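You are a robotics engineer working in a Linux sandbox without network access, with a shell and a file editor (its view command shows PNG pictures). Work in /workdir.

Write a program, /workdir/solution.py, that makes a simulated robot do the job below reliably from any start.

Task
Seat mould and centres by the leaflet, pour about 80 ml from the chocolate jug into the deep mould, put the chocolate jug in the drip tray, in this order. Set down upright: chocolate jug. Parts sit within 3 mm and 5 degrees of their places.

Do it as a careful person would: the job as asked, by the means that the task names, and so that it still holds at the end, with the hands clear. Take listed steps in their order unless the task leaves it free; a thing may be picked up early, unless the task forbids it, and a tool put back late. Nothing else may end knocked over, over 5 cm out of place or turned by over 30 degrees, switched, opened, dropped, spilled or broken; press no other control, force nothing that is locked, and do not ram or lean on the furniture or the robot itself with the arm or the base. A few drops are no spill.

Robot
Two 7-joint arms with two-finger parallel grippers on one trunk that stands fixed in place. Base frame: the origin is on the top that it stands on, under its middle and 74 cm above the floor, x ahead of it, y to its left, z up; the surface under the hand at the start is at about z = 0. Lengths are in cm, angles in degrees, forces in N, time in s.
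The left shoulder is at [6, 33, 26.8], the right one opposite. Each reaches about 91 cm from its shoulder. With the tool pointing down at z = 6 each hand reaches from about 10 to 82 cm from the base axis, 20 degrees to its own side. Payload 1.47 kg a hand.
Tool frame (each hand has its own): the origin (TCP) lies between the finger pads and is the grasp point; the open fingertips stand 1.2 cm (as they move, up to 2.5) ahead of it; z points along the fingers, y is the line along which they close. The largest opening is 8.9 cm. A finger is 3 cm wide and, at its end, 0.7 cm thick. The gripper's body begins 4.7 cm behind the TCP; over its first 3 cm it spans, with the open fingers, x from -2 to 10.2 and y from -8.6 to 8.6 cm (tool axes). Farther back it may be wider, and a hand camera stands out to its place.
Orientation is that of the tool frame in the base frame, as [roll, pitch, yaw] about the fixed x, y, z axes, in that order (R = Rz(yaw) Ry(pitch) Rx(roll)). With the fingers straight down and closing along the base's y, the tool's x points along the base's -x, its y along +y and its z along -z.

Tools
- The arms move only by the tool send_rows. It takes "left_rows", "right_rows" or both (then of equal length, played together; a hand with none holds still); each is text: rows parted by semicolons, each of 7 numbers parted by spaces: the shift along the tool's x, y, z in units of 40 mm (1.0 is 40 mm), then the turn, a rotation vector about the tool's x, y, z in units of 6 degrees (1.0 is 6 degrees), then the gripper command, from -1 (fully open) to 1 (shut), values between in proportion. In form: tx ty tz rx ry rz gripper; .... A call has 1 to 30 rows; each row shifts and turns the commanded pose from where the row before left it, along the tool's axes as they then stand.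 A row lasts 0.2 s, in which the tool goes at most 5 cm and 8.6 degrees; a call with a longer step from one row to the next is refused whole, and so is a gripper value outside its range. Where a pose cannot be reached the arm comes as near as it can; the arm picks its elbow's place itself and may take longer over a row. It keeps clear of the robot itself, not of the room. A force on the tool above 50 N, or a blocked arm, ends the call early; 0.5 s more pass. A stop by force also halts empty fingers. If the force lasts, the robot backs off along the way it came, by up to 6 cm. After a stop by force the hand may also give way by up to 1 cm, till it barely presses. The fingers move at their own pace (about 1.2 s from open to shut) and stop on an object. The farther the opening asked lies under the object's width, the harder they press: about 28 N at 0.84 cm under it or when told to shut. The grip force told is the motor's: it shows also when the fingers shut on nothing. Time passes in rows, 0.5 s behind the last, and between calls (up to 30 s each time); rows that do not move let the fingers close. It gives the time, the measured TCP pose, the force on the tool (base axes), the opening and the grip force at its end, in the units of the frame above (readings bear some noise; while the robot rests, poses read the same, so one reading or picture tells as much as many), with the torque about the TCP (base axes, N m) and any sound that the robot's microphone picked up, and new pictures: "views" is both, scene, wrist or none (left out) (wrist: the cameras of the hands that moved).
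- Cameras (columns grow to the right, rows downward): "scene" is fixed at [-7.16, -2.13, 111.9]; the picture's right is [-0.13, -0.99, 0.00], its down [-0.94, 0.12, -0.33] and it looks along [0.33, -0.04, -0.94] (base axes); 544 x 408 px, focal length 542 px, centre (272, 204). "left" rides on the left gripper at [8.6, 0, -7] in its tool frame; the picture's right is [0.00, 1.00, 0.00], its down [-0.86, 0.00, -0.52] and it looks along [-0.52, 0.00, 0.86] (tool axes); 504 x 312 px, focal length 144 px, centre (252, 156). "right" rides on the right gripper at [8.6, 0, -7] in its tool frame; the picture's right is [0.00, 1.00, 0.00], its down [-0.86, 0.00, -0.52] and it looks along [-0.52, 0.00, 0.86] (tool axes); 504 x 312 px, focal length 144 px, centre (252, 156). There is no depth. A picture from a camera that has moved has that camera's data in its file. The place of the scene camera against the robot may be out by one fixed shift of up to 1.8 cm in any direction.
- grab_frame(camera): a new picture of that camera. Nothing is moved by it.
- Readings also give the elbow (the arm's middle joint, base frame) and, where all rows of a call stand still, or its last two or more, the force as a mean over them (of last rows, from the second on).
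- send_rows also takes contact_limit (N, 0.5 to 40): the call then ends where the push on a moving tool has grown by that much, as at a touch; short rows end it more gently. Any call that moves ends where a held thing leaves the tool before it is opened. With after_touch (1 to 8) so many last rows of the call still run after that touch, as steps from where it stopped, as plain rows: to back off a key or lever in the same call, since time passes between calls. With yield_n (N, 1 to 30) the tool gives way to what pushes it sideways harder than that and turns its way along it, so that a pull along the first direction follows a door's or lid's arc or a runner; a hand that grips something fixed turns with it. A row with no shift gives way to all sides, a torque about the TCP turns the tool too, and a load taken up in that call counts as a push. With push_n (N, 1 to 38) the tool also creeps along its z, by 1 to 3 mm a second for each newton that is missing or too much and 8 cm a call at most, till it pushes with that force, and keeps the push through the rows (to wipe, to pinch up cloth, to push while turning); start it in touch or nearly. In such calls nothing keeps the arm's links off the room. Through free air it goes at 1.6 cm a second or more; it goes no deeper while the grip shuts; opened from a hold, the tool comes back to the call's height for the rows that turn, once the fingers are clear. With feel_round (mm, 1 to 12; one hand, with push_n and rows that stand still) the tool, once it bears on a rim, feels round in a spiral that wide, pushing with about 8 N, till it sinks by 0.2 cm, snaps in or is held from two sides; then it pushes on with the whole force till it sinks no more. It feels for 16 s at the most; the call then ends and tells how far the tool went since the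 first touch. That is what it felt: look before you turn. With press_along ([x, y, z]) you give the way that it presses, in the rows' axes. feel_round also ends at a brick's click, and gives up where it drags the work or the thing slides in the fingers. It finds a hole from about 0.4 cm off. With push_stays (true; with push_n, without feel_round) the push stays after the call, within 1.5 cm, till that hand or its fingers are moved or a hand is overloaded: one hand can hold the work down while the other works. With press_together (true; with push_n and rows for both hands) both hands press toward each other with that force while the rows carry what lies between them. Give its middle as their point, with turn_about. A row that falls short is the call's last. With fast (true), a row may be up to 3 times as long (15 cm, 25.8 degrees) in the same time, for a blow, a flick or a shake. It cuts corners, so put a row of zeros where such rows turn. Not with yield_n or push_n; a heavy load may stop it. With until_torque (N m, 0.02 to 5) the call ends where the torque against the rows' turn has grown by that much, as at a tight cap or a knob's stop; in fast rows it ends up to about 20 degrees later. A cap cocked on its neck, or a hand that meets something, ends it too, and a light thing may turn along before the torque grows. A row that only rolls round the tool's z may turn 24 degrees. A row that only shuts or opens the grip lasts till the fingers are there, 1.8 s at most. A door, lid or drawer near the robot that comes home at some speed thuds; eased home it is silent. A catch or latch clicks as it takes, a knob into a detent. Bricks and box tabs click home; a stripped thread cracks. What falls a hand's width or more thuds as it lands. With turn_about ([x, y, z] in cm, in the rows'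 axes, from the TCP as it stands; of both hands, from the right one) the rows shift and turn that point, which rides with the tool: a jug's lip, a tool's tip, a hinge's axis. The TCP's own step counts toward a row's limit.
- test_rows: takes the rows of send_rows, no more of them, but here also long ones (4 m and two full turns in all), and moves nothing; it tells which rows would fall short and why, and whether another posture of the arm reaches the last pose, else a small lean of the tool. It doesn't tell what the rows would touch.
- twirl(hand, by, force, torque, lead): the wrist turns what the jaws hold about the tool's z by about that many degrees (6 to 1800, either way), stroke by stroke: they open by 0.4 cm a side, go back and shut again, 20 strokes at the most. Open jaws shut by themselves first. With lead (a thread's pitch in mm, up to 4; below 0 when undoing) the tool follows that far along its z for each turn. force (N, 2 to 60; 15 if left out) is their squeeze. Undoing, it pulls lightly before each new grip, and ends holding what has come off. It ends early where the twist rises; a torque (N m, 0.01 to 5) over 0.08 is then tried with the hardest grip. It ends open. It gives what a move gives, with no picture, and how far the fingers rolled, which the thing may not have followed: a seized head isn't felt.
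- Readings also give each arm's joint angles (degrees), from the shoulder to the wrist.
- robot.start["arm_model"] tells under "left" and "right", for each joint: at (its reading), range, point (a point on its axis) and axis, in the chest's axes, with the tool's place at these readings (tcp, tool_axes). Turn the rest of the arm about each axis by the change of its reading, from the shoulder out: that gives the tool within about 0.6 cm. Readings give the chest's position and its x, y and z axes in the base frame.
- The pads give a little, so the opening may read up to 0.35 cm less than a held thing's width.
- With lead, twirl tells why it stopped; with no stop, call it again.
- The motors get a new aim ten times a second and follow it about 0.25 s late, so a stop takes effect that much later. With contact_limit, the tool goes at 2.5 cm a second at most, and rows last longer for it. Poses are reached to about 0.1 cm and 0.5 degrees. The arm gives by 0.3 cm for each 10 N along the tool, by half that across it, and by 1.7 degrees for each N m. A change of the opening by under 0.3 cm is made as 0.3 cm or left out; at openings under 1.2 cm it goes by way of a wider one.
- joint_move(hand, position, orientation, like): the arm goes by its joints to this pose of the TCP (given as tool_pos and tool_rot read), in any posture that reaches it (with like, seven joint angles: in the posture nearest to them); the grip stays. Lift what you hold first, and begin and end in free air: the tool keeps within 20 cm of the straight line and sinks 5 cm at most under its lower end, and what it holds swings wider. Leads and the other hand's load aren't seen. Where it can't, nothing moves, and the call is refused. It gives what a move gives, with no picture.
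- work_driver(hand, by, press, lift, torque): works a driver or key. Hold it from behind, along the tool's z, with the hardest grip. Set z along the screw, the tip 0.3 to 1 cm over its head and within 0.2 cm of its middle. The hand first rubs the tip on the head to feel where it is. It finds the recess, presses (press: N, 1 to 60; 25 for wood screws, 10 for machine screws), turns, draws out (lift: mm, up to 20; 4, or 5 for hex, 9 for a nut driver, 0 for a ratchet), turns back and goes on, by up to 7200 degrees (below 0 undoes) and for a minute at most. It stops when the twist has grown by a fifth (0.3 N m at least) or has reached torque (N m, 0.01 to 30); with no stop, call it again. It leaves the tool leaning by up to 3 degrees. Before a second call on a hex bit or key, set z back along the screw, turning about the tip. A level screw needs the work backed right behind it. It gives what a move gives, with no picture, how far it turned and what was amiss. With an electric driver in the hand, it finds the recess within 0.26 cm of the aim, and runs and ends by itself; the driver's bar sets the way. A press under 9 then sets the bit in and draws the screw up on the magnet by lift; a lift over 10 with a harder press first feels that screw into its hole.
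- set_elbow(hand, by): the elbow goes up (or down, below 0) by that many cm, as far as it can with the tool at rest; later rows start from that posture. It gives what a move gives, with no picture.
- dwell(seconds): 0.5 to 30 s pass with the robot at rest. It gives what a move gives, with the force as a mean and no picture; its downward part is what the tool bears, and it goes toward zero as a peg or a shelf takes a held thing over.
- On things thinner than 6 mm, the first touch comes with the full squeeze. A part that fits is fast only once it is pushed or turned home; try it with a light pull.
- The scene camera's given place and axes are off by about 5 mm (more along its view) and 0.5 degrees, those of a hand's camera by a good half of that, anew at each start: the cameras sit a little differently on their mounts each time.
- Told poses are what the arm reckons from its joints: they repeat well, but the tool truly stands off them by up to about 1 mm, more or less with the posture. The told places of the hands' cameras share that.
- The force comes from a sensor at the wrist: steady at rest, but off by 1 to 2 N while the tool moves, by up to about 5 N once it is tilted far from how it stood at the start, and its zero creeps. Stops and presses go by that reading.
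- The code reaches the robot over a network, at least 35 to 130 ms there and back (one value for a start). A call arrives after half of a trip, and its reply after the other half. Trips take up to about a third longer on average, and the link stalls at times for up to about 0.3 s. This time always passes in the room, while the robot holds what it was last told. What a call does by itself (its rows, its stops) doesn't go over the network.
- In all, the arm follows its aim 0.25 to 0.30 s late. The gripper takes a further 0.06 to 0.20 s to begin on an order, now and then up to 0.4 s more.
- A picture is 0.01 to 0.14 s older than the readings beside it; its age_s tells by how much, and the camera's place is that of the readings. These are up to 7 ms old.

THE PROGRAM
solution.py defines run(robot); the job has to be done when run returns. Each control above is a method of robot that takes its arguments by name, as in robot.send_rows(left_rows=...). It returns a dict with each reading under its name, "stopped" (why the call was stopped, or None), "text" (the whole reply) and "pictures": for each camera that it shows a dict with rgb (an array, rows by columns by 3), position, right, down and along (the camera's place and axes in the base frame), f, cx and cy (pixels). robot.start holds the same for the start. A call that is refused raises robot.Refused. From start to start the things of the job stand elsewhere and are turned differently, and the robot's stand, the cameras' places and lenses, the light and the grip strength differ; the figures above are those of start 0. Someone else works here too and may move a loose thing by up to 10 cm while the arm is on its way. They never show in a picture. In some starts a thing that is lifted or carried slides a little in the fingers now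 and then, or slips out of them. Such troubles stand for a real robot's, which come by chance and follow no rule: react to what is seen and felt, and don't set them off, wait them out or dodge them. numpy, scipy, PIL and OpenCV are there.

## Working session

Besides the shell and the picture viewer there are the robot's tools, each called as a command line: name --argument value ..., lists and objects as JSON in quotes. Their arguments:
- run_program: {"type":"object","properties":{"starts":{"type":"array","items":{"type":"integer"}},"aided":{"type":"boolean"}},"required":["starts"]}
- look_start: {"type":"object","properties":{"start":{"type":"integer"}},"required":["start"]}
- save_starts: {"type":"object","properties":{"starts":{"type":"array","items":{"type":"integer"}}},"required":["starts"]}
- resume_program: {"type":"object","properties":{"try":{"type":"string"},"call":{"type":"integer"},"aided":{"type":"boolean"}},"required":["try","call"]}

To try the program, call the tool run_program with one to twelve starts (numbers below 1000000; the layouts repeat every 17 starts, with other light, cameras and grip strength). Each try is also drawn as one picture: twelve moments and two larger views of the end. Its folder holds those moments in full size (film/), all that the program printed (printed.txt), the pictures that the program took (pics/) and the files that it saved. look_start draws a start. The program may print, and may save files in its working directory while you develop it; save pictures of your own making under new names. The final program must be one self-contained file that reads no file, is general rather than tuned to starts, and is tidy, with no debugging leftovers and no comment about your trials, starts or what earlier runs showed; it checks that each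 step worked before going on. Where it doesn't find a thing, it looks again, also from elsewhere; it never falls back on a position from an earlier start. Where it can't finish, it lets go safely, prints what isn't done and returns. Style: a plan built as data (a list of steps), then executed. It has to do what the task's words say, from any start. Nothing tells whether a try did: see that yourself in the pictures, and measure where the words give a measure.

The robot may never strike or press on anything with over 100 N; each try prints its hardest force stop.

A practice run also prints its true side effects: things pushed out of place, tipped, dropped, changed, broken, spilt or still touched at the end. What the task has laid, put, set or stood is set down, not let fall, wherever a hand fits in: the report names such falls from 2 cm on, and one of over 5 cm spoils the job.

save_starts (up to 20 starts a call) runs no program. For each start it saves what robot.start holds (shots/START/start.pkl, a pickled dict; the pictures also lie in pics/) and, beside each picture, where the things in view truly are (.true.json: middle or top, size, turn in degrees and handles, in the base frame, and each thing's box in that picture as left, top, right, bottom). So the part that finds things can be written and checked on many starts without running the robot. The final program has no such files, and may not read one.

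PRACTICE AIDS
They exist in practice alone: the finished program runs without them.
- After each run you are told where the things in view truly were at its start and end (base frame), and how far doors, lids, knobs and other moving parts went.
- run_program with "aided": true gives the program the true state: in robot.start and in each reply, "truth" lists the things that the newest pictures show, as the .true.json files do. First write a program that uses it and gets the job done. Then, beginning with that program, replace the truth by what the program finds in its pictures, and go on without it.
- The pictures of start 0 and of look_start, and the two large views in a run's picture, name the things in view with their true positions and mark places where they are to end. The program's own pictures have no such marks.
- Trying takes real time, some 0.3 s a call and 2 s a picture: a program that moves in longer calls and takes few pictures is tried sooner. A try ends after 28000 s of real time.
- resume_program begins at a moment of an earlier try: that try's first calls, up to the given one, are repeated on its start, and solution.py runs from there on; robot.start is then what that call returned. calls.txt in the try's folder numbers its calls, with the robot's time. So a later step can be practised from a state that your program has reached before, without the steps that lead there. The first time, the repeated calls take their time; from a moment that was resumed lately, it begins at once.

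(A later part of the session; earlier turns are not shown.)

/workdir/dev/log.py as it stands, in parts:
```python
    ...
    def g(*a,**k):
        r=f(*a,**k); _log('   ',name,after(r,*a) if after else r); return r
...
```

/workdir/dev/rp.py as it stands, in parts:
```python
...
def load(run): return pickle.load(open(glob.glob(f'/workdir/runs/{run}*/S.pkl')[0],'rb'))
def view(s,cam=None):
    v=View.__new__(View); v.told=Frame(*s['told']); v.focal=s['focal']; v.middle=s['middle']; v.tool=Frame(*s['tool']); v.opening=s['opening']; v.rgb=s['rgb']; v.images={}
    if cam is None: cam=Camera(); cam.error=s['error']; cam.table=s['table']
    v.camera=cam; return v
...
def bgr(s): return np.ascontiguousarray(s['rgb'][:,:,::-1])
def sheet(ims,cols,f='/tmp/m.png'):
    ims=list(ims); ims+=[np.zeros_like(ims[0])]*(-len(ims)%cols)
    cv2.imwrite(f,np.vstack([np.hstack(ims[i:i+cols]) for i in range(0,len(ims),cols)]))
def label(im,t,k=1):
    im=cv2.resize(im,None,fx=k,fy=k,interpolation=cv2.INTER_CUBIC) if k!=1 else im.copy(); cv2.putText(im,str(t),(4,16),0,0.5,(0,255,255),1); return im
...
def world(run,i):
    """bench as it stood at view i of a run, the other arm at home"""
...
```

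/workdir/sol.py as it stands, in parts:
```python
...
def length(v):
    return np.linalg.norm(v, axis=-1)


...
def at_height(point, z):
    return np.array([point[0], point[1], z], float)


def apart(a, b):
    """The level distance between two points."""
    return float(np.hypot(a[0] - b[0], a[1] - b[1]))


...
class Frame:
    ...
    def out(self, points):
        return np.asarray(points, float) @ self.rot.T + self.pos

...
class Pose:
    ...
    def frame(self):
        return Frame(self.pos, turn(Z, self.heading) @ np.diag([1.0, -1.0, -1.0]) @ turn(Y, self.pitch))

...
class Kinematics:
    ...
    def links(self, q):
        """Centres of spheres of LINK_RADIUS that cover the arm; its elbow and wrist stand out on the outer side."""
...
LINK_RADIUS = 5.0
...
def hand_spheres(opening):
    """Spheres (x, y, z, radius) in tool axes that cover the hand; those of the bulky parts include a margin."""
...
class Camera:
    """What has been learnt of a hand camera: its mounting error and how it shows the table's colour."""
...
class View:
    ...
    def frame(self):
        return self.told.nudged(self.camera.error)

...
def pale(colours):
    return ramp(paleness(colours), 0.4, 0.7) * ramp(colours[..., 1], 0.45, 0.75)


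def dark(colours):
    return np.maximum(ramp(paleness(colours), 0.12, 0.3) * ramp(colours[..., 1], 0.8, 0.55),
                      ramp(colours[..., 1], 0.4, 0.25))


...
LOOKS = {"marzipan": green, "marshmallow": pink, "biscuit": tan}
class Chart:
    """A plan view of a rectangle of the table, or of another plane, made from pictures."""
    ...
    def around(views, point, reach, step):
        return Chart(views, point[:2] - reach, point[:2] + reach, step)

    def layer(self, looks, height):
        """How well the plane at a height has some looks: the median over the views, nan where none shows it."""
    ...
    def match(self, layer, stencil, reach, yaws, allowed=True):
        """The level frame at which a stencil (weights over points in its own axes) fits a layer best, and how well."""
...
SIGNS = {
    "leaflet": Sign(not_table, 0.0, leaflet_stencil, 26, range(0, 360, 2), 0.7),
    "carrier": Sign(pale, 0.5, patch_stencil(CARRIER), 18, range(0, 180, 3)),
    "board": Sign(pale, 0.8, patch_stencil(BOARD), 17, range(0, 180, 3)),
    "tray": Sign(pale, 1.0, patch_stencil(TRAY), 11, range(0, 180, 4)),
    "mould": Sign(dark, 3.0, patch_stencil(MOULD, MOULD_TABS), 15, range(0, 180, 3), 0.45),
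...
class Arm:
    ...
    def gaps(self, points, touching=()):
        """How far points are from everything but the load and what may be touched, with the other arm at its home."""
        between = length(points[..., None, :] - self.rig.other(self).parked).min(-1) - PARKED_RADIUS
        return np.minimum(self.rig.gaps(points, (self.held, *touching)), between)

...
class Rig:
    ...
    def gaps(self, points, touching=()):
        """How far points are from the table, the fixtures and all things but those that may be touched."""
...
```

```bash
cd /workdir; awk '/STEP check that all/{p=1} p' runs/041_start350/log.txt | grep -v "fit standing\|seat_miss\|sight s0.[6-9]\|look .* sight_jug" | cut -c1-190 | head -130
```

```text
 712.7 STEP check that all centres are seated (call 434)
 714.3   #435 joint l [25.09 12.9  16.64] h-46 p10 q[46, -46, 0, 168, 0, 48, 0] o2.72 g0.0 F[0.4, 0.4, 0.5]   
 714.3   #436 look 105 observe<locate<refind_mould
 714.3     fit mould [105] s0.99/216 [30.21  7.73  0.64] y93.3 t0.4 moved[0.03 0.06 0.09] true [30.3  7.7  1.5] y-87.0 t0 d[-0.09  0.03]
 714.3     fit carrier [105] s0.99/81 [30.13  7.72  0.  ] y93.4 t0.0 moved[-0.1  -0.07  0.  ] true [30.2  7.7  0.7] y-87.0 t0 d[-0.07  0.02]
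 714.3     mould_is_seated True
 718.4   #437 joint l [39.69  8.26  9.94] h-177 p25 q[-3, 19, 35, 118, 4, 66, -147] o2.72 g0.1 F[-0.3, 0.4, 0.8]   
 718.4   #438 look 106 observe<check_centres<carry_out
 719.8   #439 joint l [42.9   8.44 18.91] h-177 p10 q[-4, 4, 36, 118, 4, 66, -147] o2.72 g0.1 F[0.0, 0.4, 0.6]   
 725.4   #440 joint l [22.29  4.22 18.14] h2 p32 q[63, -39, 10, 167, -36, 36, 104] o2.72 g0.1 F[0.4, 0.6, 0.2]   
 726.5   #441 joint l [20.72  7.14  9.89] h3 p25 q[61, -24, 12, 167, -35, 36, 104] o2.72 g0.1 F[0.1, 0.6, 0.3]   
 726.5   #442 look 107 observe<check_centres<carry_out
 726.5     fit mould [106, 107] s0.89/419 [30.27  7.74  0.55] y93.2 t0.0 moved[0.06 0.01 0.  ] true [30.3  7.7  1.5] y-87.0 t0 d[-0.03  0.04]
 726.5 STEP pour 80 ml into the mould (call 442)
 730.0   #443 joint l [20.19 -9.66 15.43] h-72 p10 q[73, -4, -1, 138, 0, 36, 0] o2.72 g0.1 F[0.3, 0.6, 0.3]   
 730.0   #444 look 108 observe<locate<gauge
 730.0     fit jug [108] s0.99/160 [ 22.99 -16.43   0.  ] y90.8 t0.0 moved[-0.31  0.07  0.  ] true [ 23.  -18.2   4.3] y-90.0 t0 d[-0.01  1.77]
 730.0     fit jug [108] s0.99/160 [ 22.99 -16.43   0.  ] y90.8 t0.0 moved[-0. -0.  0.] true [ 23.  -18.2   4.3] y-90.0 t0 d[-0.01  1.77]
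 730.0     oriented [ 22.99 -16.43   0.  ] 91 true [ 23.  -18.2   4.3] y-90.0 t0 d[-0.01  1.77]
 731.8   #445 joint l [20.62 -9.61 11.09] h-71 p10 q[72, 1, -1, 140, 0, 28, 0] o2.72 g0.0 F[0.2, 0.6, 0.4]   
 731.8   #446 look 109 observe<gauge<g
 731.8     contents 92.7476314164928
 733.0   #447 joint l [20.75 -9.95 11.57] h-71 p2 q[72, 5, -1, 132, 0, 41, 0] o2.72 g0.0 F[0.3, 0.6, 0.6]   
 733.0   #448 look 110 observe<gauge<g
 733.0     contents 92.7476314164928
 733.0     gauge 92.7476314164928
 735.0   #449 joint l [25.11 12.98 18.08] h-46 p10 q[46, -47, 0, 166, 0, 51, 0] o2.72 g0.1 F[0.3, 0.6, 0.4]   
 735.0   #450 look 111 observe<locate<pour
 737.2   #451 joint l [29.41 39.53 18.07] h-36 p10 q[-12, -53, -10, 167, 0, 60, -55] o2.72 g0.0 F[0.6, 0.8, 0.4]   
 737.2   #452 look 112 observe<locate<pour
 737.2     fit carrier [112] s0.75/97 [35.28 35.53  0.  ] y87.6 t0.0 moved[-0.05  0.21  0.  ] true [30.2  7.7  0.7] y-87.0 t0 d[ 5.08 27.83]
 740.6   #453 joint l [27.29  5.68 15.02] h-89 p10 q[46, -23, 4, 156, 12, 40, -49] o2.72 g0.0 F[0.2, 0.6, 0.5]   
 742.8   #454 joint l [ 25.12 -28.27  12.62] h-95 p10 q[71, 32, 0, 92, 5, 46, -27] o2.72 g0.1 F[0.3, 0.5, 0.4]   
 742.8   #455 look 113 observe<locate<pour
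 742.8     fit tray [113] s1.00/80 [ 24.73 -35.54   0.  ] y93.0 t0.0 moved[-0.17 -0.04  0.  ] true [ 24.9 -35.6   0.4] y-87.0 tNone d[-0.17  0.06]
 744.9   #456 joint l [ 25.65 -29.64  29.52] h-94 p24 q[70, 18, 2, 92, 5, 46, -26] o2.72 g0.1 F[0.4, 0.3, 0.3]   
 746.7   #457 joint l [ 21.08 -10.91  27.33] h-71 p25 q[71, -19, 0, 138, 0, 36, 0] o2.72 g0.1 F[0.4, 0.4, 0.4]   
 748.5   #458 joint l [20.61 -9.57 15.38] h-71 p10 q[69, -4, 2, 138, 0, 37, 0] o2.72 g0.0 F[0.3, 0.6, 0.4]   
 748.5   #459 look 114 observe<locate<take_jug
 748.5     fit jug [114] s0.99/160 [ 22.97 -16.42   0.  ] y90.3 t0.0 moved[-0.02 -0.39  0.  ] true [ 23.  -18.2   4.3] y-90.0 t0 d[-0.03  1.78]
 748.5     fit jug [114] s0.99/160 [ 22.97 -16.42   0.  ] y90.3 t0.0 moved[0. 0. 0.] true [ 23.  -18.2   4.3] y-90.0 t0 d[-0.03  1.78]
 748.5     oriented [ 22.97 -16.42   0.  ] 90 true [ 23.  -18.2   4.3] y-90.0 t0 d[-0.03  1.78]
 755.5   #460 send_ l [20.61 -9.58 15.37] h-71 p10 q o8.87 g0.1 F[0.3, 0.6, 0.2]   grip<grip_jug<take_jug
 759.8   #461 joint l [ 23.02 -16.4   15.37] h90 p35 q[88, 47, -22, 64, 4, 105, 158] o8.87 g0.2 F[-0.2, 1.1, 1.0]   
 760.6   #462 joint l [ 22.9  -16.46  13.55] h90 p35 q[88, 48, -22, 65, 4, 102, 158] o8.87 g0.1 F[-0.3, 0.9, 1.0]   
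 760.6   #463 look 115 grip_jug<take_jug<pour
 760.6     fit jug [115] s1.00/160 [ 22.93 -16.57  -0.  ] y90.4 t0.0 moved[-0.04 -0.16 -0.  ] true [ 23.  -18.2   4.3] y-90.0 t0 d[-0.07  1.63]
 765.1   #464 send_ l [ 22.99 -16.59   6.41] h90 p35 q o8.87 g0.0 F[-0.4, 1.1, 0.8]   play<feel<grip_jug
 765.1   #465 look 116 grip_jug<take_jug<pour
 765.1     fit jug [116] s0.88/136 [ 22.92 -16.55   0.1 ] y90.4 t0.0 moved[-0.01  0.02  0.1 ] true [ 23.  -18.2   4.3] y-90.0 t0 d[-0.08  1.65]
 766.3   #466 send_ l [ 22.88 -16.54   6.66] h90 p35 q o8.87 g0.1 F[-0.3, 1.2, 0.8]   play<feel<grip_jug
 768.4   #467 send_ l [ 22.89 -16.54   6.65] h91 p35 q o5.58 g27.0 F[-0.5, 1.1, 1.1]   grip<grip_jug<take_jug
 769.9   #469 send_ l [ 22.87 -16.54   9.13] h91 p35 q o5.58 g27.4 F[-0.3, 1.0, -1.1]   play<follow<line
 773.5   #470 send_ l [ 26.59 -15.14   9.3 ] h93 p35 q o5.58 g27.8 F[-0.3, 1.1, -1.1]   play<escort<travel
 775.9   #472 send_ l [ 30.13 -13.62   9.37] h97 p35 q o5.58 g27.6 F[-0.4, 0.9, -1.1]   play<escort<travel
 778.3   #474 send_ l [ 33.83 -11.88   9.5 ] h99 p35 q o5.58 g27.0 F[-0.2, 0.8, -0.9]   play<escort<travel
 780.7   #476 send_ l [ 36.76 -10.14   9.67] h102 p35 q o5.58 g27.8 F[-0.3, 0.6, 1.0] stopped in row 5 (left hand): TOUCH  play<escort<travel
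 780.7 SETBACK the left arm was stopped: stopped in row 5 (left hand): the force on the tool changed by as much as was asked; the commanded pose now lies on the row's line, as far along as t
 782.9   #478 send_ l [ 36.77 -10.09  11.73] h102 p35 q o5.58 g27.4 F[-0.2, 0.8, -0.8]   play<follow<line
 784.7   #479 send_ l [ 36.68 -10.26  11.77] h86 p35 q o5.58 g27.4 F[-0.1, 1.0, -1.1]   play<escort<travel
 786.4   #481 send_ l [ 36.49 -10.47  11.81] h71 p35 q o5.58 g27.7 F[-0.1, 1.1, -1.1]   play<escort<travel
 788.0   #483 send_ l [ 36.45 -10.46  11.89] h54 p35 q o5.58 g27.5 F[0.0, 1.0, -1.4]   play<escort<travel
 789.6   #485 send_ l [ 36.44 -10.73  11.97] h39 p35 q o5.58 g27.4 F[0.0, 1.0, -1.5]   play<escort<travel
 791.2   #487 send_ l [ 36.26 -10.9   11.96] h23 p35 q o5.58 g27.8 F[0.2, 1.1, -1.5]   play<escort<travel
 792.9   #489 send_ l [ 36.15 -11.02  12.11] h7 p35 q o5.58 g28.1 F[0.3, 0.6, -1.7]   play<escort<travel
 794.5   #491 send_ l [ 36.12 -11.22  12.05] h-9 p35 q o5.58 g27.3 F[0.5, 0.6, -2.0]   play<escort<travel
 796.2   #493 send_ l [ 35.96 -11.34  12.15] h-25 p35 q o5.58 g27.2 F[0.6, 0.5, -2.1]   play<escort<travel
 797.8   #495 send_ l [ 35.83 -11.54  12.25] h-41 p35 q o5.58 g27.3 F[0.5, 0.7, -2.2]   play<escort<travel
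 799.4   #497 send_ l [ 35.76 -11.62  12.18] h-56 p35 q o5.58 g27.8 F[0.5, 0.2, -2.2]   play<escort<travel
 802.9   #499 send_ l [ 35.71 -11.73   9.65] h-56 p35 q o5.58 g27.7 F[0.5, 0.2, -2.3] stopped in row 14 (left hand): TOUCH  play<feel<lower
 804.3   #501 send_ l [ 35.71 -11.74   9.64] h-56 p35 q o8.87 g0.1 F[0.4, 0.4, -0.2]   grip<let_go<set_down
 806.3   #502 send_ l [ 35.78 -11.71  14.66] h-56 p35 q o8.87 g0.1 F[0.5, 0.2, -0.4]   play<follow<line
 807.9   #503 joint l [32.05 -6.02 15.42] h-56 p10 q[44, -1, 13, 134, 0, 37, 0] o8.87 g0.2 F[0.6, 0.5, 0.2]   
 807.9   #504 look 133 observe<locate<gauge
 807.9     fit jug [133] s1.00/160 [ 36.   -12.13  -0.01] y-56.4 t0.0 moved[-0.03  0.34  0.  ] true [ 35.1 -10.7   4.3] y124.0 t0 d[ 0.9  -1.43]
 807.9     fit jug [133] s0.99/160 [ 36.   -12.13   0.  ] y-56.4 t0.0 moved[ 0. -0.  0.] true [ 35.1 -10.7   4.3] y124.0 t0 d[ 0.9  -1.43]
 807.9     oriented [ 36.   -12.14   0.  ] -57 true [ 35.1 -10.7   4.3] y124.0 t0 d[ 0.9  -1.44]
 809.7   #505 joint l [31.99 -6.12 11.09] h-56 p10 q[54, 4, 2, 136, 0, 29, 0] o8.87 g0.0 F[0.5, 0.4, 0.4]   
 809.7   #506 look 134 observe<gauge<g
 809.7     contents 96.63234896273335
 811.0   #507 joint l [32.14 -6.34 11.59] h-56 p2 q[54, 8, 2, 128, 0, 42, 0] o8.87 g0.0 F[0.3, 0.6, 0.3]   
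 811.0   #508 look 135 observe<gauge<g
 811.0     contents 94.68999018961307
 811.0     gauge 95.66116957617321
 813.3   #509 joint l [29.33 39.68 18.14] h-35 p10 q[-10, -54, -13, 167, -2, 60, -52] o8.87 g0.0 F[0.5, 0.4, 0.2]   
 813.3   #510 look 136 observe<locate<pour
 813.3     fit carrier [136] s0.73/101 [35.3  35.48  0.  ] y87.6 t0.0 moved[0.02 0.36 0.  ] true [30.2  7.7  0.7] y-87.0 t0 d[ 5.1  27.78]
 815.9   #511 joint l [27.28  5.63 14.98] h-88 p10 q[46, -23, 4, 155, 12, 41, -48] o8.87 g0.0 F[0.6, 0.3, 0.2]   
 818.7   #512 joint l [ 25.33 -28.3   12.7 ] h-95 p10 q[68, 32, 4, 92, 2, 46, -25] o8.87 g0.1 F[0.4, 0.2, 0.2]   
 818.7   #513 look 137 observe<locate<pour
 818.7     fit tray [137] s1.00/80 [ 24.75 -35.56   0.  ] y92.8 t0.0 moved[ 0.02 -0.02  0.  ] true [ 24.9 -35.6   0.4] y-87.0 tNone d[-0.15  0.04]
 821.3   #514 joint l [31.93 -6.2  15.35] h-56 p10 q[56, -1, 1, 134, 0, 37, 0] o8.87 g0.0 F[0.4, 0.4, 0.3]   
 821.3   #515 look 138 observe<locate<take_jug
 821.3     fit jug [138] s0.99/160 [ 36.02 -12.1    0.  ] y-56.5 t0.0 moved[0.02 0.04 0.  ] true [ 35.1 -10.7   4.3] y124.0 t0 d[ 0.92 -1.4 ]
 821.3     fit jug [138] s0.99/160 [ 36.02 -12.1    0.  ] y-56.5 t0.0 moved[-0. -0.  0.] true [ 35.1 -10.7   4.3] y124.0 t0 d[ 0.92 -1.4 ]
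 821.3     oriented [ 36.02 -12.1    0.  ] -57 true [ 35.1 -10.7   4.3] y124.0 t0 d[ 0.92 -1.4 ]
 832.5   #516 joint l [ 36.02 -12.16  13.5 ] h-57 p25 q[55, 9, 1, 133, 0, 13, -1] o8.87 g0.1 F[0.3, 0.4, -0.1]   
 832.5   #517 look 139 grip_jug<take_jug<pour
 832.5     fit jug [139] s0.96/160 [ 35.94 -12.07   0.  ] y-57.1 t0.0 moved[-0.08  0.02  0.  ] true [ 35.1 -10.7   4.3] y124.0 t0 d[ 0.84 -1.37]
 837.0   #518 send_ l [ 35.92 -11.99   6.48] h-57 p25 q o8.87 g0.1 F[0.3, 0.4, 0.0]   play<feel<grip_jug
 837.0   #519 look 140 grip_jug<take_jug<pour
 837.0     fit jug [140] s0.71/146 [ 35.98 -12.1    0.14] y-57.1 t0.0 moved[ 0.04 -0.03  0.14] true [ 35.1 -10.7   4.3] y124.0 t0 d[ 0.88 -1.4 ]
 838.3   #520 send_ l [ 36.   -12.1    6.69] h-57 p25 q o8.87 g0.1 F[0.7, 0.5, 0.0]   play<feel<grip_jug
 840.4   #521 send_ l [ 35.99 -12.11   6.69] h-57 p25 q o5.58 g27.2 F[0.5, 0.5, 0.2]   grip<grip_jug<take_jug
 841.8   #523 send_ l [ 35.96 -12.06   9.22] h-57 p25 q o5.58 g27.5 F[0.5, 0.3, -2.0]   play<follow<line
 846.3   #524 send_ l [37.82 -8.54  9.25] h-58 p25 q o5.58 g27.6 F[0.3, 0.4, -2.0]   play<escort<travel
 848.7   #526 send_ l [39.49 -4.96  9.4 ] h-59 p25 q o5.58 g27.7 F[0.5, 0.2, -2.0]   play<escort<travel
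 851.2   #528 send_ l [41.29 -1.46  9.5 ] h-60 p25 q o5.58 g27.3 F[0.6, 0.2, -2.1]   play<escort<travel
 853.6   #530 send_ l [42.81  2.31  9.46] h-60 p25 q o5.58 g27.7 F[0.4, 0.3, -1.9]   play<escort<travel
 856.0   #532 send_ l [44.13  6.01  9.69] h-61 p25 q o5.58 g26.9 F[0.6, 0.2, -2.1]   play<escort<travel
 858.5   #534 send_ l [45.22  9.8   9.65] h-62 p25 q o5.58 g27.4 F[0.6, 0.3, -2.1]   play<escort<travel
 860.9   #536 send_ l [45.92 13.77  9.82] h-63 p25 q o5.58 g27.7 F[0.5, 0.3, -2.0]   play<escort<travel
 863.3   #538 send_ l [46.21 17.69  9.91] h-64 p25 q o5.58 g27.9 F[0.5, 0.4, -2.0]   play<escort<travel
 866.1   #540 send_ l [45.91 21.64  9.97] h-65 p25 q o5.58 g27.7 F[0.5, 0.2, -2.0]   play<escort<travel
 868.8   #542 send_ l [45.01 25.44 10.11] h-66 p25 q o5.58 g27.1 F[0.7, 0.2, -2.0]   play<escort<travel
 871.6   #544 send_ l [43.67 29.25 10.18] h-67 p25 q o5.58 g28.6 F[0.5, 0.2, -2.2]   play<escort<travel
 874.2   #546 send_ l [41.72 32.73 10.32] h-67 p25 q o5.58 g27.8 F[0.5, 0.2, -2.1]   play<escort<travel
 877.0   #548 send_ l [39.47 35.99 10.37] h-68 p25 q o5.58 g27.6 F[0.5, 0.3, -2.0]   play<escort<travel
 879.7   #550 send_ l [37.04 39.08 10.41] h-67 p25 q o5.58 g27.5 F[0.7, 0.3, -2.1]   play<escort<travel
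 879.7     sight s0.58/156 [37.11 39.14  3.89] t0 moved[ 0.01 -0.03  0.08] true [36.4 40.7  8. ] t0
 882.5   #552 send_ l [34.25 41.93 10.48] h-66 p25 q o5.58 g27.4 F[0.5, 0.2, -2.1]   play<escort<travel
 885.3   #554 send_ l [31.47 44.82 10.63] h-64 p25 q o5.58 g27.6 F[0.6, 0.2, -2.4]   play<escort<travel
 888.0   #556 send_ l [28.55 47.4  10.69] h-61 p25 q o5.58 g27.6 F[0.6, 0.4, -2.0]   play<escort<travel
 890.8   #558 send_ l [25.57 50.18 10.81] h-57 p25 q o5.58 g27.5 F[0.6, 0.4, -2.1]   play<escort<travel
 892.7   #560 send_ l [24.18 51.43 10.73] h-55 p25 q o5.58 g27.9 F[0.4, 0.4, -2.2]   play<escort<travel
 892.7   #562 look 161 pour<carry_out<carry_out
 892.7     fit mould [161] s0.00/0 [30.27  7.74  0.55] y93.2 t0.0 moved[0. 0. 0.] true [30.3  7.7  1.5] y-87.0 t0 d[-0.03  0.04]
 892.7 SETBACK the mould is not where it was
 895.2   #564 send_ l [24.15 51.37  9.13] h-55 p25 q o5.58 g27.5 F[0.4, 0.3, -2.2]   play<escort<travel
 898.6   #566 send_ l [24.19 51.44  6.73] h-55 p25 q o5.58 g27.2 F[-0.9, 0.3, 1.7] stopped in row 12 (left hand): TOUCH  play<feel<lower
```

View /workdir/runs/041_start350/film.png

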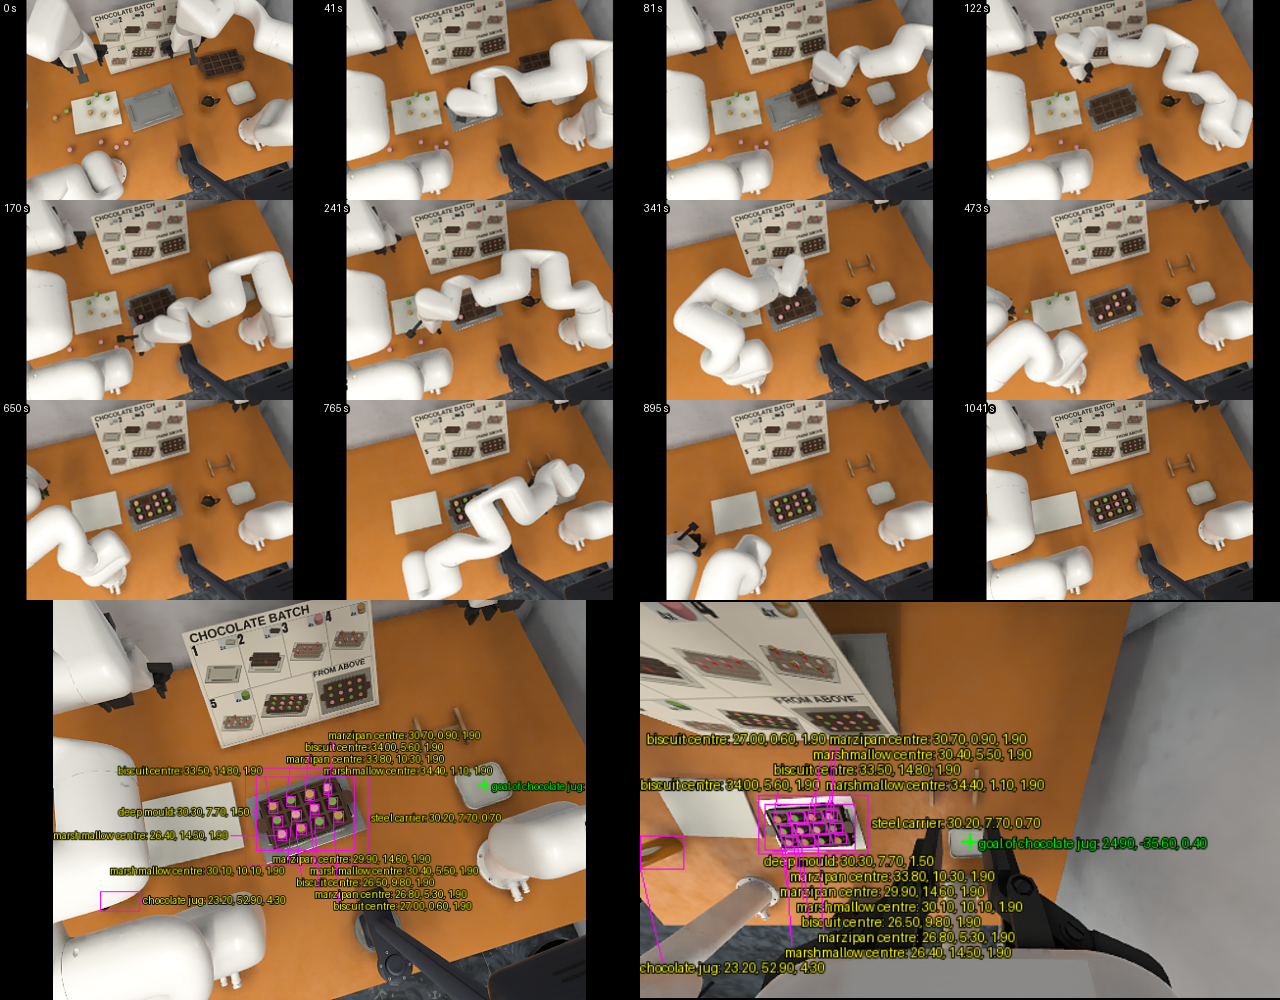

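```bash
cd /workdir && grep -n -A14 "#474 " runs/041_start350/log.txt | cut -c1-200; sed -n '476,478p' runs/041_start350/calls.txt | cut -c1-300; ./py - <<'E'
from rp import *
S=load('041_start350')
sheet([label(bgr(S[i]),i) for i in (111,112,120,121,122,123)],3)
for i in (120,121,122):
    b,a,s=world('041_start350',i)
    q=np.array(s['q']); L=a.model.links(q[None])[0]
    print(i,q,a.frame.pos); print(np.c_[L,a.gaps(L)-LINK_RADIUS])
    sp=hand_spheres(5.6); P=a.frame.out(sp[:,:3]); g=a.gaps(P,(b['jug'],))-sp[:,3]; print('hand',g.min(),P[g.argmin()])
print([ (t[0],t[1]) for t in S[121]['things'] if t[0] not in LOOKS])
E
```

```text
707: 778.3   #474 send_ l [ 33.83 -11.88   9.5 ] h99 p35 q o5.58 g27.0 F[-0.2, 0.8, -0.9]   play<escort<travel
708- 778.3   #475 look 120 sight_jug<_sjw<check_jug
709- 778.3     sight s0.91/156 [ 33.82 -11.89   2.93] t0 moved[-0.01  0.01  0.01] true [ 34.2 -13.5   7.1] t0
710- 780.7   #476 send_ l [ 36.76 -10.14   9.67] h102 p35 q o5.58 g27.8 F[-0.3, 0.6, 1.0] stopped in row 5 (left hand): TOUCH  play<escort<travel
711- 780.7 SETBACK the left arm was stopped: stopped in row 5 (left hand): the force on the tool changed by as much as was asked; the commanded pose now lies on the row's line, as far along as the too
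712- 780.7   #477 look 121 sight_jug<_sjw<measure_jug
713- 780.7     sight s0.88/160 [36.66 -9.74  0.03] t0 moved[-0.12  0.4  -3.06] true [ 37.1 -11.3   4.3] t0
714- 782.9   #478 send_ l [ 36.77 -10.09  11.73] h102 p35 q o5.58 g27.4 F[-0.2, 0.8, -0.8]   play<follow<line
715- 784.7   #479 send_ l [ 36.68 -10.26  11.77] h86 p35 q o5.58 g27.4 F[-0.1, 1.0, -1.1]   play<escort<travel
716- 784.7   #480 look 122 sight_jug<_sjw<check_jug
717- 784.7     sight s0.87/160 [36.69 -9.87  2.1 ] t0 moved[-0.    0.01 -0.03] true [ 36.7 -11.5   6.4] t0
718- 786.4   #481 send_ l [ 36.49 -10.47  11.81] h71 p35 q o5.58 g27.7 F[-0.1, 1.1, -1.1]   play<escort<travel
719- 786.4   #482 look 123 sight_jug<_sjw<check_jug
720- 786.4     sight s0.89/160 [ 36.65 -10.01   2.15] t0 moved[ 0.03  0.02 -0.02] true [ 36.2 -11.6   6.4] t0
721- 788.0   #483 send_ l [ 36.45 -10.46  11.89] h54 p35 q o5.58 g27.5 F[0.0, 1.0, -1.4]   play<escort<travel
476 780.7 s send_rows
477 780.8 s grab_frame
478 782.9 s send_rows
120 [ 77.6  51.4 -24.4  67.2   5.4  96.9 154.6] [ 33.86 -11.89   9.55]
[[ 10.92  10.62  45.08   7.89]
 [ 13.67   8.18  41.34   8.68]
 [ 20.34  11.75  43.93  16.25]
 [ 23.66   1.27  46.78  16.68]
 [ 22.22  -7.67  41.21  15.83]
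 [ 30.92 -11.97  38.57  11.69]
 [ 36.7  -18.01  35.08   4.09]
 [ 32.1  -20.73  33.75   6.7 ]]
hand 4.397326989563492 [ 36.15 -25.39  29.26]
121 [ 74.7  51.8 -25.4  66.8   5.4  97.  153.4] [ 36.8  -10.11   9.64]
[[ 12.08  10.78  44.92   8.86]
 [ 15.02   8.55  41.19  10.03]
 [ 21.43  12.5   43.89  17.56]
 [ 25.32   2.21  46.75  18.38]
 [ 24.49  -6.77  41.12  17.85]
 [ 33.47 -10.54  38.6   11.03]
 [ 39.64 -16.21  35.17   3.55]
 [ 35.24 -19.19  33.76   4.91]]
hand 2.5583834399717773 [ 39.61 -23.57  29.31]
122 [ 79.   45.8 -24.8  74.   -2.8  91.6 143.2] [ 36.69 -10.3   11.81]
[[ 10.01  12.37  47.23   8.53]
 [ 12.8    9.53  43.81   8.66]
 [ 19.48  13.21  46.22  16.26]
 [ 23.06   2.77  48.93  16.17]
 [ 21.61  -6.16  43.35  15.34]
 [ 30.3  -10.64  40.99  12.9 ]
 [ 36.08 -16.64  37.43   4.89]
 [ 31.5  -19.02  35.55   7.45]]
hand 3.640997222053807 [ 35.7  -23.95  31.52]
[('leaflet', array([52.5,  2. ,  0. ])), ('carrier', array([35.28, 35.53,  0.  ])), ('board', array([35.22, 34.17,  0.  ])), ('tray', array([ 24.73, -35.54,   0.  ])), ('mould', array([30.27,  7.74,  0.55])), ('jug', array([ 36.78, -10.14,   3.09])), ('rest', array([ 41.5, -32. ,   0. ]))]
```

View /tmp/m.png

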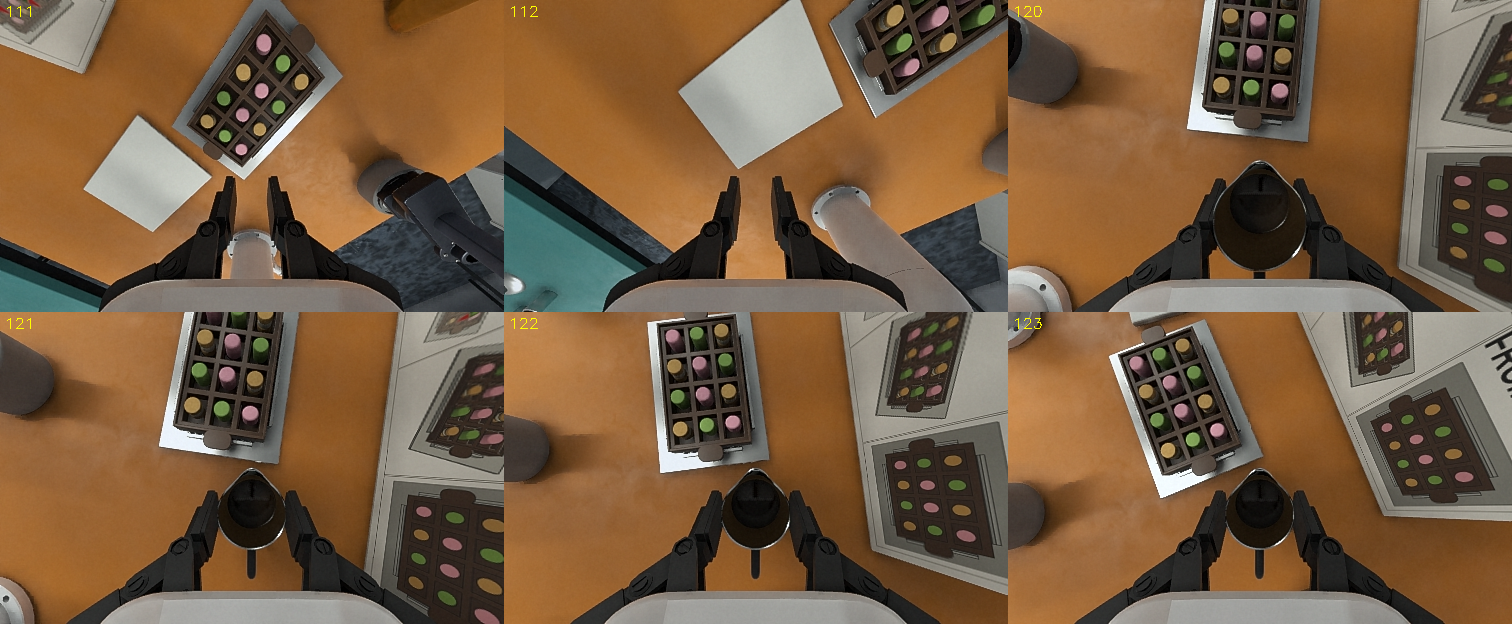

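```bash
cd /workdir && cat runs/0{36,38,40,41}_*/log.txt | grep "fit carrier" | grep -o "s[01]\.[0-9]*" | sort | uniq -c | tr '\n' ' '; echo; cat runs/0{36,38,40,41}_*/log.txt | grep "fit tray" | grep -o "s[01]\.[0-9]*" | sort | uniq -c | tr '\n' ' '; echo;  cat runs/0{36,38,40,41}_*/log.txt | grep "fit mould" | grep -o "s[01]\.[0-9]*" | sort | uniq -c | tr '\n' ' '; echo
cat > dev/carr.py <<'E'
from rp import *
import glob
def both(c): return np.maximum(pale(c),dark(c))
for r in sorted(glob.glob('runs/04[01]_*'))+sorted(glob.glob('runs/038_*')):
    S=pickle.load(open(r+'/S.pkl','rb'))
    car=next(np.array(t['centre']) for s in S for t in s['truth'] if 'carrier' in t['name'])
    cams={h:[s for s in S if s['hand']==h][-1] for h in ('left','right')}
    def V(s):
        c=Camera(); c.table=cams[s['hand']]['table']; c.error=s['error']; return view(s,c)
    out=[]
    sur=[V(s) for s in S if 'survey' in s['tag']]
    laden=[V(s) for s in S if s['tag']=='observe<locate<pour' and apart(s['told'][0],car)<6][:1]
    board=[t for t in S[-1]['things'] if t[0]=='board'][0][1]
    for name,ch in (('survey',Chart(sur)),('laden',Chart.around(laden,car,28,0.4) if laden else None)):
        if ch is None: continue
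        sg=SIGNS['carrier']; near=length(ch.points-at_height(car,0))<4
        for looks in (pale,both):
            L=ch.layer(looks,0.5)
            a=ch.match(L,sg.stencil,sg.reach,range(0,180,6),near)[1]; f,b=ch.match(L,sg.stencil,sg.reach,range(0,180,6),length(ch.points-at_height(car,0))>8)
            out.append(f"{name[0]}{looks.__name__[0]} {a:.2f}/{b:.2f}{'B' if apart(f.pos,board)<4 else ' '}")
    print(r[-12:],*out,flush=True)
E
./py dev/carr.py
```

```text
     25 s0.73       2 s0.75      10 s0.76       5 s0.77       1 s0.88       2 s0.91       5 s0.97       5 s0.98      13 s0.99     139 s1.00 
      3 s0.00       1 s0.92       1 s0.93       1 s0.97       2 s0.98      14 s0.99      56 s1.00 
      1 s0.00       1 s0.61       1 s0.62       1 s0.65       1 s0.69       6 s0.70       2 s0.71       3 s0.72       3 s0.73       2 s0.74       5 s0.75       8 s0.76       7 s0.77      16 s0.78      15 s0.79      17 s0.80      21 s0.81      33 s0.82      44 s0.83      41 s0.84      51 s0.85      51 s0.86      58 s0.87      58 s0.88      59 s0.89      59 s0.90      65 s0.91      51 s0.92      72 s0.93      54 s0.94      50 s0.95      30 s0.96      30 s0.97      31 s0.98      28 s0.99      13 s1.00 
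040_start306 sp 0.86/0.79B sb 0.85/0.79B lp 0.71/0.35  lb 0.87/0.40 
040_start311 sp 0.93/0.78B sb 0.93/0.75B lp 0.67/0.49B lb 0.82/0.50B
040_start314 sp 0.93/0.78B sb 0.93/0.77B lp 0.70/0.46B lb 0.83/0.46B
041_start341 sp 0.94/0.76B sb 0.93/0.76B lp 0.60/0.31  lb 0.84/0.38 
041_start342 sp 0.88/0.76B sb 0.88/0.73B lp 0.62/0.57B lb 0.82/0.58B
041_start347 sp 0.89/0.78B sb 0.89/0.78B lp 0.56/0.38  lb 0.80/0.38 
041_start349 sp 0.94/0.81B sb 0.94/0.81B lp 0.66/0.55B lb 0.85/0.55B
041_start350 sp 0.84/0.73B sb 0.84/0.73B lp 0.64/0.73B lb 0.82/0.74B
041_start354 sp 0.92/0.69B sb 0.92/0.68B lp 0.68/0.35  lb 0.91/0.39 
041_start355 sp 0.92/0.77B sb 0.91/0.75B lp 0.72/0.42B lb 0.92/0.42 
041_start356 sp 0.84/0.73B sb 0.84/0.73B lp 0.68/0.36  lb 0.90/0.40 
038_start307 sp 0.89/0.78B sb 0.89/0.77B
038_start309 sp 0.92/0.66B sb 0.92/0.65B
038_start310 sp 0.96/0.78B sb 0.96/0.76B
038_start311 sp 0.93/0.78B sb 0.93/0.75B lp 0.68/0.43  lb 0.79/0.43 
038_start312 sp 0.84/0.73B sb 0.84/0.73B
038_start314 sp 0.94/0.78B sb 0.93/0.77B
038_start317 sp 0.86/0.74B sb 0.82/0.74B
038_start318 sp 0.93/0.79B sb 0.93/0.77B
038_start319 sp 0.91/0.72B sb 0.91/0.70B lp 0.62/0.38  lb 0.80/0.38 
```

```bash
cd /workdir && grep "fit carrier .* s0.[78]" runs/0{36,38,40,41}_*/log.txt | cut -d: -f1 | uniq -c; grep "fit carrier .* s0.\(8\|9[0-5]\)\|fit tray .* s0.0" runs/0{36,38,40,41}_*/log.txt | cut -c1-170; echo; awk '/STEP seat the mould/{p=1} /STEP seat a/{p=0} p' runs/041_start349/log.txt | cut -c1-180
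```

```text
      1 runs/036_start216/log.txt
     42 runs/041_start350/log.txt
runs/036_start206/log.txt:  62.6     fit carrier [15] s0.91/81 [27.85  5.17  0.  ] y144.2 t0.0 moved[-0.07  0.35  0.  ] true [27.9  4.9  0.7] y144.0 t0 d[-0.05  0.27]
runs/036_start216/log.txt:  50.1     fit carrier [15] s0.88/76 [35.64  8.06  0.  ] y1.5 t0.0 moved[0.08 0.1  0.  ] true [35.7  7.8  0.7] y2.0 t0 d[-0.06  0.26]
runs/038_start317/log.txt: 692.3     fit tray [135] s0.00/0 [ 20.25 -36.16   0.  ] y85.2 t0.0 moved[0. 0. 0.] true [ 20.1 -36.3   0.4] y-95.0 tNone d[0.15 0.14]
runs/040_start306/log.txt: 824.9     fit tray [154] s0.00/0 [ 26.69 -43.06   0.  ] y106.9 t0.0 moved[0. 0. 0.] 
runs/040_start314/log.txt: 798.3     fit tray [132] s0.00/0 [ 90.82 -11.13   0.  ] y29.0 t0.0 moved[0. 0. 0.] true [ 90.9 -11.1   0.4] y29.0 tNone d[-0.08 -0.03]
runs/041_start342/log.txt:  61.7     fit carrier [15] s0.91/84 [27.82  4.86  0.  ] y144.4 t0.0 moved[-0.11  0.05  0.  ] true [27.9  4.9  0.7] y144.0 t0 d[-0.08 -0.04]

  55.5 STEP seat the mould on the carrier (call 35)
  58.8   #36 joint r [ 42.84 -26.73  16.57] h10 p10 q[14, -21, -5, 152, -3, 39, 2] o8.9 g0.1 F[-0.3, 0.0, 0.1]   
  58.8   #37 look 15 observe<locate<seat_mould
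  58.8     fit mould [15] s0.98/216 [ 50.12 -25.61   2.17] y103.0 t0.3 moved[-0.28  0.29  0.17] true [ 50.2 -25.6   3. ] y-77.0 t0 d[-0.08 -0.01]
  58.8     fit carrier [15] s0.99/86 [28.13  4.54  0.  ] y168.0 t0.0 moved[-0.05  0.42  0.  ] true [28.2  4.2  0.7] y169.0 t0 d[-0.07  0.34]
  58.8     mould_is_seated False
  60.8   #38 joint r [24.4  -1.62 18.16] h59 p10 q[54, -24, 6, 151, 3, 43, -2] o8.9 g0.2 F[0.1, 0.1, 0.8]   
  60.8   #39 look 16 observe<locate<seat_mould
  60.8     fit carrier [16] s1.00/104 [28.09  4.12  0.  ] y168.2 t0.0 moved[-0.04 -0.02  0.  ] true [28.2  4.2  0.7] y169.0 t0 d[-0.11 -0.08]
  63.0   #40 send_ r [24.47 -1.7  18.07] h59 p10 q o5.6 g0.2 F[0.3, 0.1, 0.5]   grip<seat_mould<carry_out
  65.6   #41 joint r [ 49.63 -23.59   9.74] h-77 p-0 q[19, 7, -7, 132, 1, 41, 88] o5.6 g0.0 F[-0.1, 0.0, 0.2]   
  65.6   #42 look 17 seat_mould<carry_out<carry_out
  65.6     fit mould [17] s0.91/192 [ 50.13 -25.7    2.17] y103.0 t0.3 moved[ 0.01 -0.09 -0.  ] true [ 50.2 -25.6   3. ] y-77.0 t0 d[-0.07 -0.1 ]
  70.7   #43 send_ r [ 49.66 -23.51   4.6 ] h-77 p0 q o5.6 g0.1 F[-1.1, 0.0, 1.2] stopped in row 22 (right hand): TOUCH  play<feel<seat_mould
  71.9   #44 send_ r [ 49.73 -23.53   4.85] h-77 p0 q o5.6 g0.1 F[0.3, 0.1, 0.0]   play<follow<line
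  73.8   #45 send_ r [ 49.75 -23.52   4.9 ] h-77 p-0 q o3.71 g26.0 F[-1.0, -0.2, 2.7]   grip<seat_mould<carry_out
  75.2   #46 send_ r [ 49.7  -23.48   6.88] h-77 p-0 q o3.71 g25.4 F[0.2, 0.0, -1.8]   play<follow<line
  75.2   #47 look 18 measure_hold<seat_mould<carry_out
  75.2     fit mould [18] s0.79/155 [ 50.12 -25.68   4.14] y103.1 t0.6 moved[ 0.04 -0.02 -0.01] true [ 50.2 -25.5   4.9] y-77.0 t0 d[-0.08 -0.18]
  82.0   #48 send_ r [30.98 -1.48  6.88] h-25 p0 q o3.71 g25.5 F[-0.1, 0.1, -2.0]   play<follow<<lambda>
  84.4   #49 send_ r [25.87  4.65  6.9 ] h-12 p1 q o3.71 g25.6 F[-0.4, -0.2, -1.7]   play<follow<<lambda>
  84.4   #50 look 19 measure_hold<seat_mould<carry_out
  84.4     fit mould [19] s0.77/155 [28.07  4.17  4.19] y168.1 t0.2 moved[-0.    0.08  0.01] true [27.9  4.3  5. ] y-12.0 t0 d[ 0.17 -0.13]
  87.3   #51 send_ r [25.96  4.59  3.95] h-12 p1 q o3.71 g25.6 F[0.0, 0.0, -1.4] stopped in row 11 (right hand): TOUCH  play<feel<lower
  88.5   #52 send_ r [25.96  4.59  3.95] h-12 p1 q o5.57 g0.0 F[0.1, -0.2, 0.0]   grip<let_go<seat_mould
  90.3   #53 send_ r [25.93  4.62  8.01] h-12 p1 q o5.57 g0.0 F[-0.3, 0.2, 0.0]   play<follow<line
  92.7   #54 joint r [24.49 -2.09 16.57] h59 p10 q[61, -24, -2, 154, -1, 40, 1] o5.57 g0.1 F[0.0, 0.2, 0.3]   
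  92.7   #55 look 20 observe<locate<seat_mould
  92.7     fit mould [20] s0.94/216 [28.01  4.17  0.94] y168.2 t1.8 moved[-0.16  0.05 -0.31] true [28.1  4.2  1.7] y-11.0 t1 d[-0.09 -0.03]
  92.7     fit carrier [20] s1.00/93 [28.15  4.11  0.  ] y168.2 t0.0 moved[ 0.07 -0.01  0.  ] true [28.2  4.2  0.7] y169.0 t0 d[-0.05 -0.09]
  92.7     mould_is_seated False
  92.7 SETBACK the mould does not sit squarely on the carrier
  94.0   #56 joint r [24.3  -2.1  16.62] h60 p10 q[61, -24, -2, 154, -1, 40, 1] o5.57 g0.0 F[0.1, 0.2, 0.1]   
  94.0   #57 look 21 observe<locate<seat_mould
  94.0     fit mould [21] s0.95/216 [28.01  4.21  0.96] y168.2 t1.8 moved[0.01 0.04 0.03] true [28.1  4.2  1.7] y-11.0 t1 d[-0.09  0.01]
  94.0     fit carrier [21] s1.00/94 [28.17  4.15  0.  ] y168.2 t0.0 moved[0.01 0.04 0.  ] true [28.2  4.2  0.7] y169.0 t0 d[-0.03 -0.05]
  94.0     mould_is_seated False
  95.3   #58 joint r [24.44 -2.13 18.17] h59 p10 q[59, -25, 0, 152, 0, 43, 0] o5.57 g0.0 F[-0.1, 0.0, 0.1]   
  95.3   #59 look 22 observe<locate<seat_mould
  95.3     fit carrier [22] s1.00/96 [28.17  4.12  0.  ] y168.2 t0.0 moved[-0.   -0.03  0.  ] true [28.2  4.2  0.7] y169.0 t0 d[-0.03 -0.08]
  98.6   #60 joint r [25.91  4.67  8.52] h-12 p0 q[60, 5, 3, 137, -1, 38, 74] o5.57 g0.1 F[-0.1, 0.1, -0.3]   
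  98.6   #61 look 23 seat_mould<carry_out<carry_out
  98.6     fit mould [23] s0.81/192 [28.11  4.13  0.96] y168.3 t1.8 moved[ 0.1  -0.08 -0.  ] true [28.1  4.2  1.7] y-11.0 t1 d[ 0.01 -0.07]
 103.5   #62 send_ r [26.09  4.59  3.4 ] h-12 p-0 q o5.57 g0.0 F[0.0, 0.1, 0.2] stopped in row 21 (right hand): TOUCH  play<feel<seat_mould
 104.7   #63 send_ r [26.08  4.6   3.6 ] h-12 p-0 q o5.57 g0.1 F[0.0, 0.3, 0.1]   play<follow<line
 106.6   #64 send_ r [26.09  4.56  3.66] h-12 p0 q o3.71 g24.2 F[1.8, -1.9, 1.3]   grip<seat_mould<carry_out
 108.2   #65 send_ r [26.08  4.56  7.24] h-12 p0 q o3.71 g24.9 F[0.1, 0.0, -1.7]   play<follow<line
 108.2   #66 look 24 measure_hold<seat_mould<carry_out
 108.2     fit mould [24] s0.76/154 [28.15  4.1   4.23] y168.2 t0.5 moved[ 0.05 -0.04 -0.3 ] true [28.   4.2  5. ] y-11.0 t0 d[ 0.15 -0.1 ]
 109.4   #67 send_ r [26.02  4.53  7.15] h-12 p0 q o3.71 g24.9 F[0.4, 0.3, -2.0]   play<follow<<lambda>
 109.4   #68 look 25 measure_hold<seat_mould<carry_out
 109.4     fit mould [25] s0.75/156 [28.15  4.06  4.15] y168.1 t0.9 moved[ 0.05 -0.02  0.  ] true [28.   4.2  5. ] y-11.0 t0 d[ 0.15 -0.14]
 113.2   #69 send_ r [26.1   4.66  3.7 ] h-12 p0 q o3.71 g25.1 F[0.0, 0.7, -0.3] stopped in row 16 (right hand): TOUCH  play<feel<lower
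 114.4   #70 send_ r [26.11  4.67  3.69] h-12 p1 q o5.6 g0.1 F[-0.3, 0.1, 0.0]   grip<let_go<seat_mould
 116.2   #71 send_ r [26.1   4.7   7.64] h-12 p1 q o5.6 g0.2 F[0.0, 0.4, 0.0]   play<follow<line
 118.5   #72 joint r [24.47 -2.12 16.63] h59 p10 q[63, -24, -4, 154, -3, 40, 2] o5.6 g0.1 F[0.0, 0.4, 0.0]   
 118.5   #73 look 26 observe<locate<seat_mould
 118.5     fit mould [26] s0.93/216 [28.06  4.28  0.74] y168.2 t0.4 moved[-0.17  0.11  0.04] true [28.1  4.3  1.5] y-11.0 t0 d[-0.04 -0.02]
 118.5     fit carrier [26] s1.00/95 [28.15  4.14  0.  ] y168.1 t0.0 moved[-0.02  0.03  0.  ] true [28.2  4.2  0.7] y169.0 t0 d[-0.05 -0.06]
 118.5     mould_is_seated True
```

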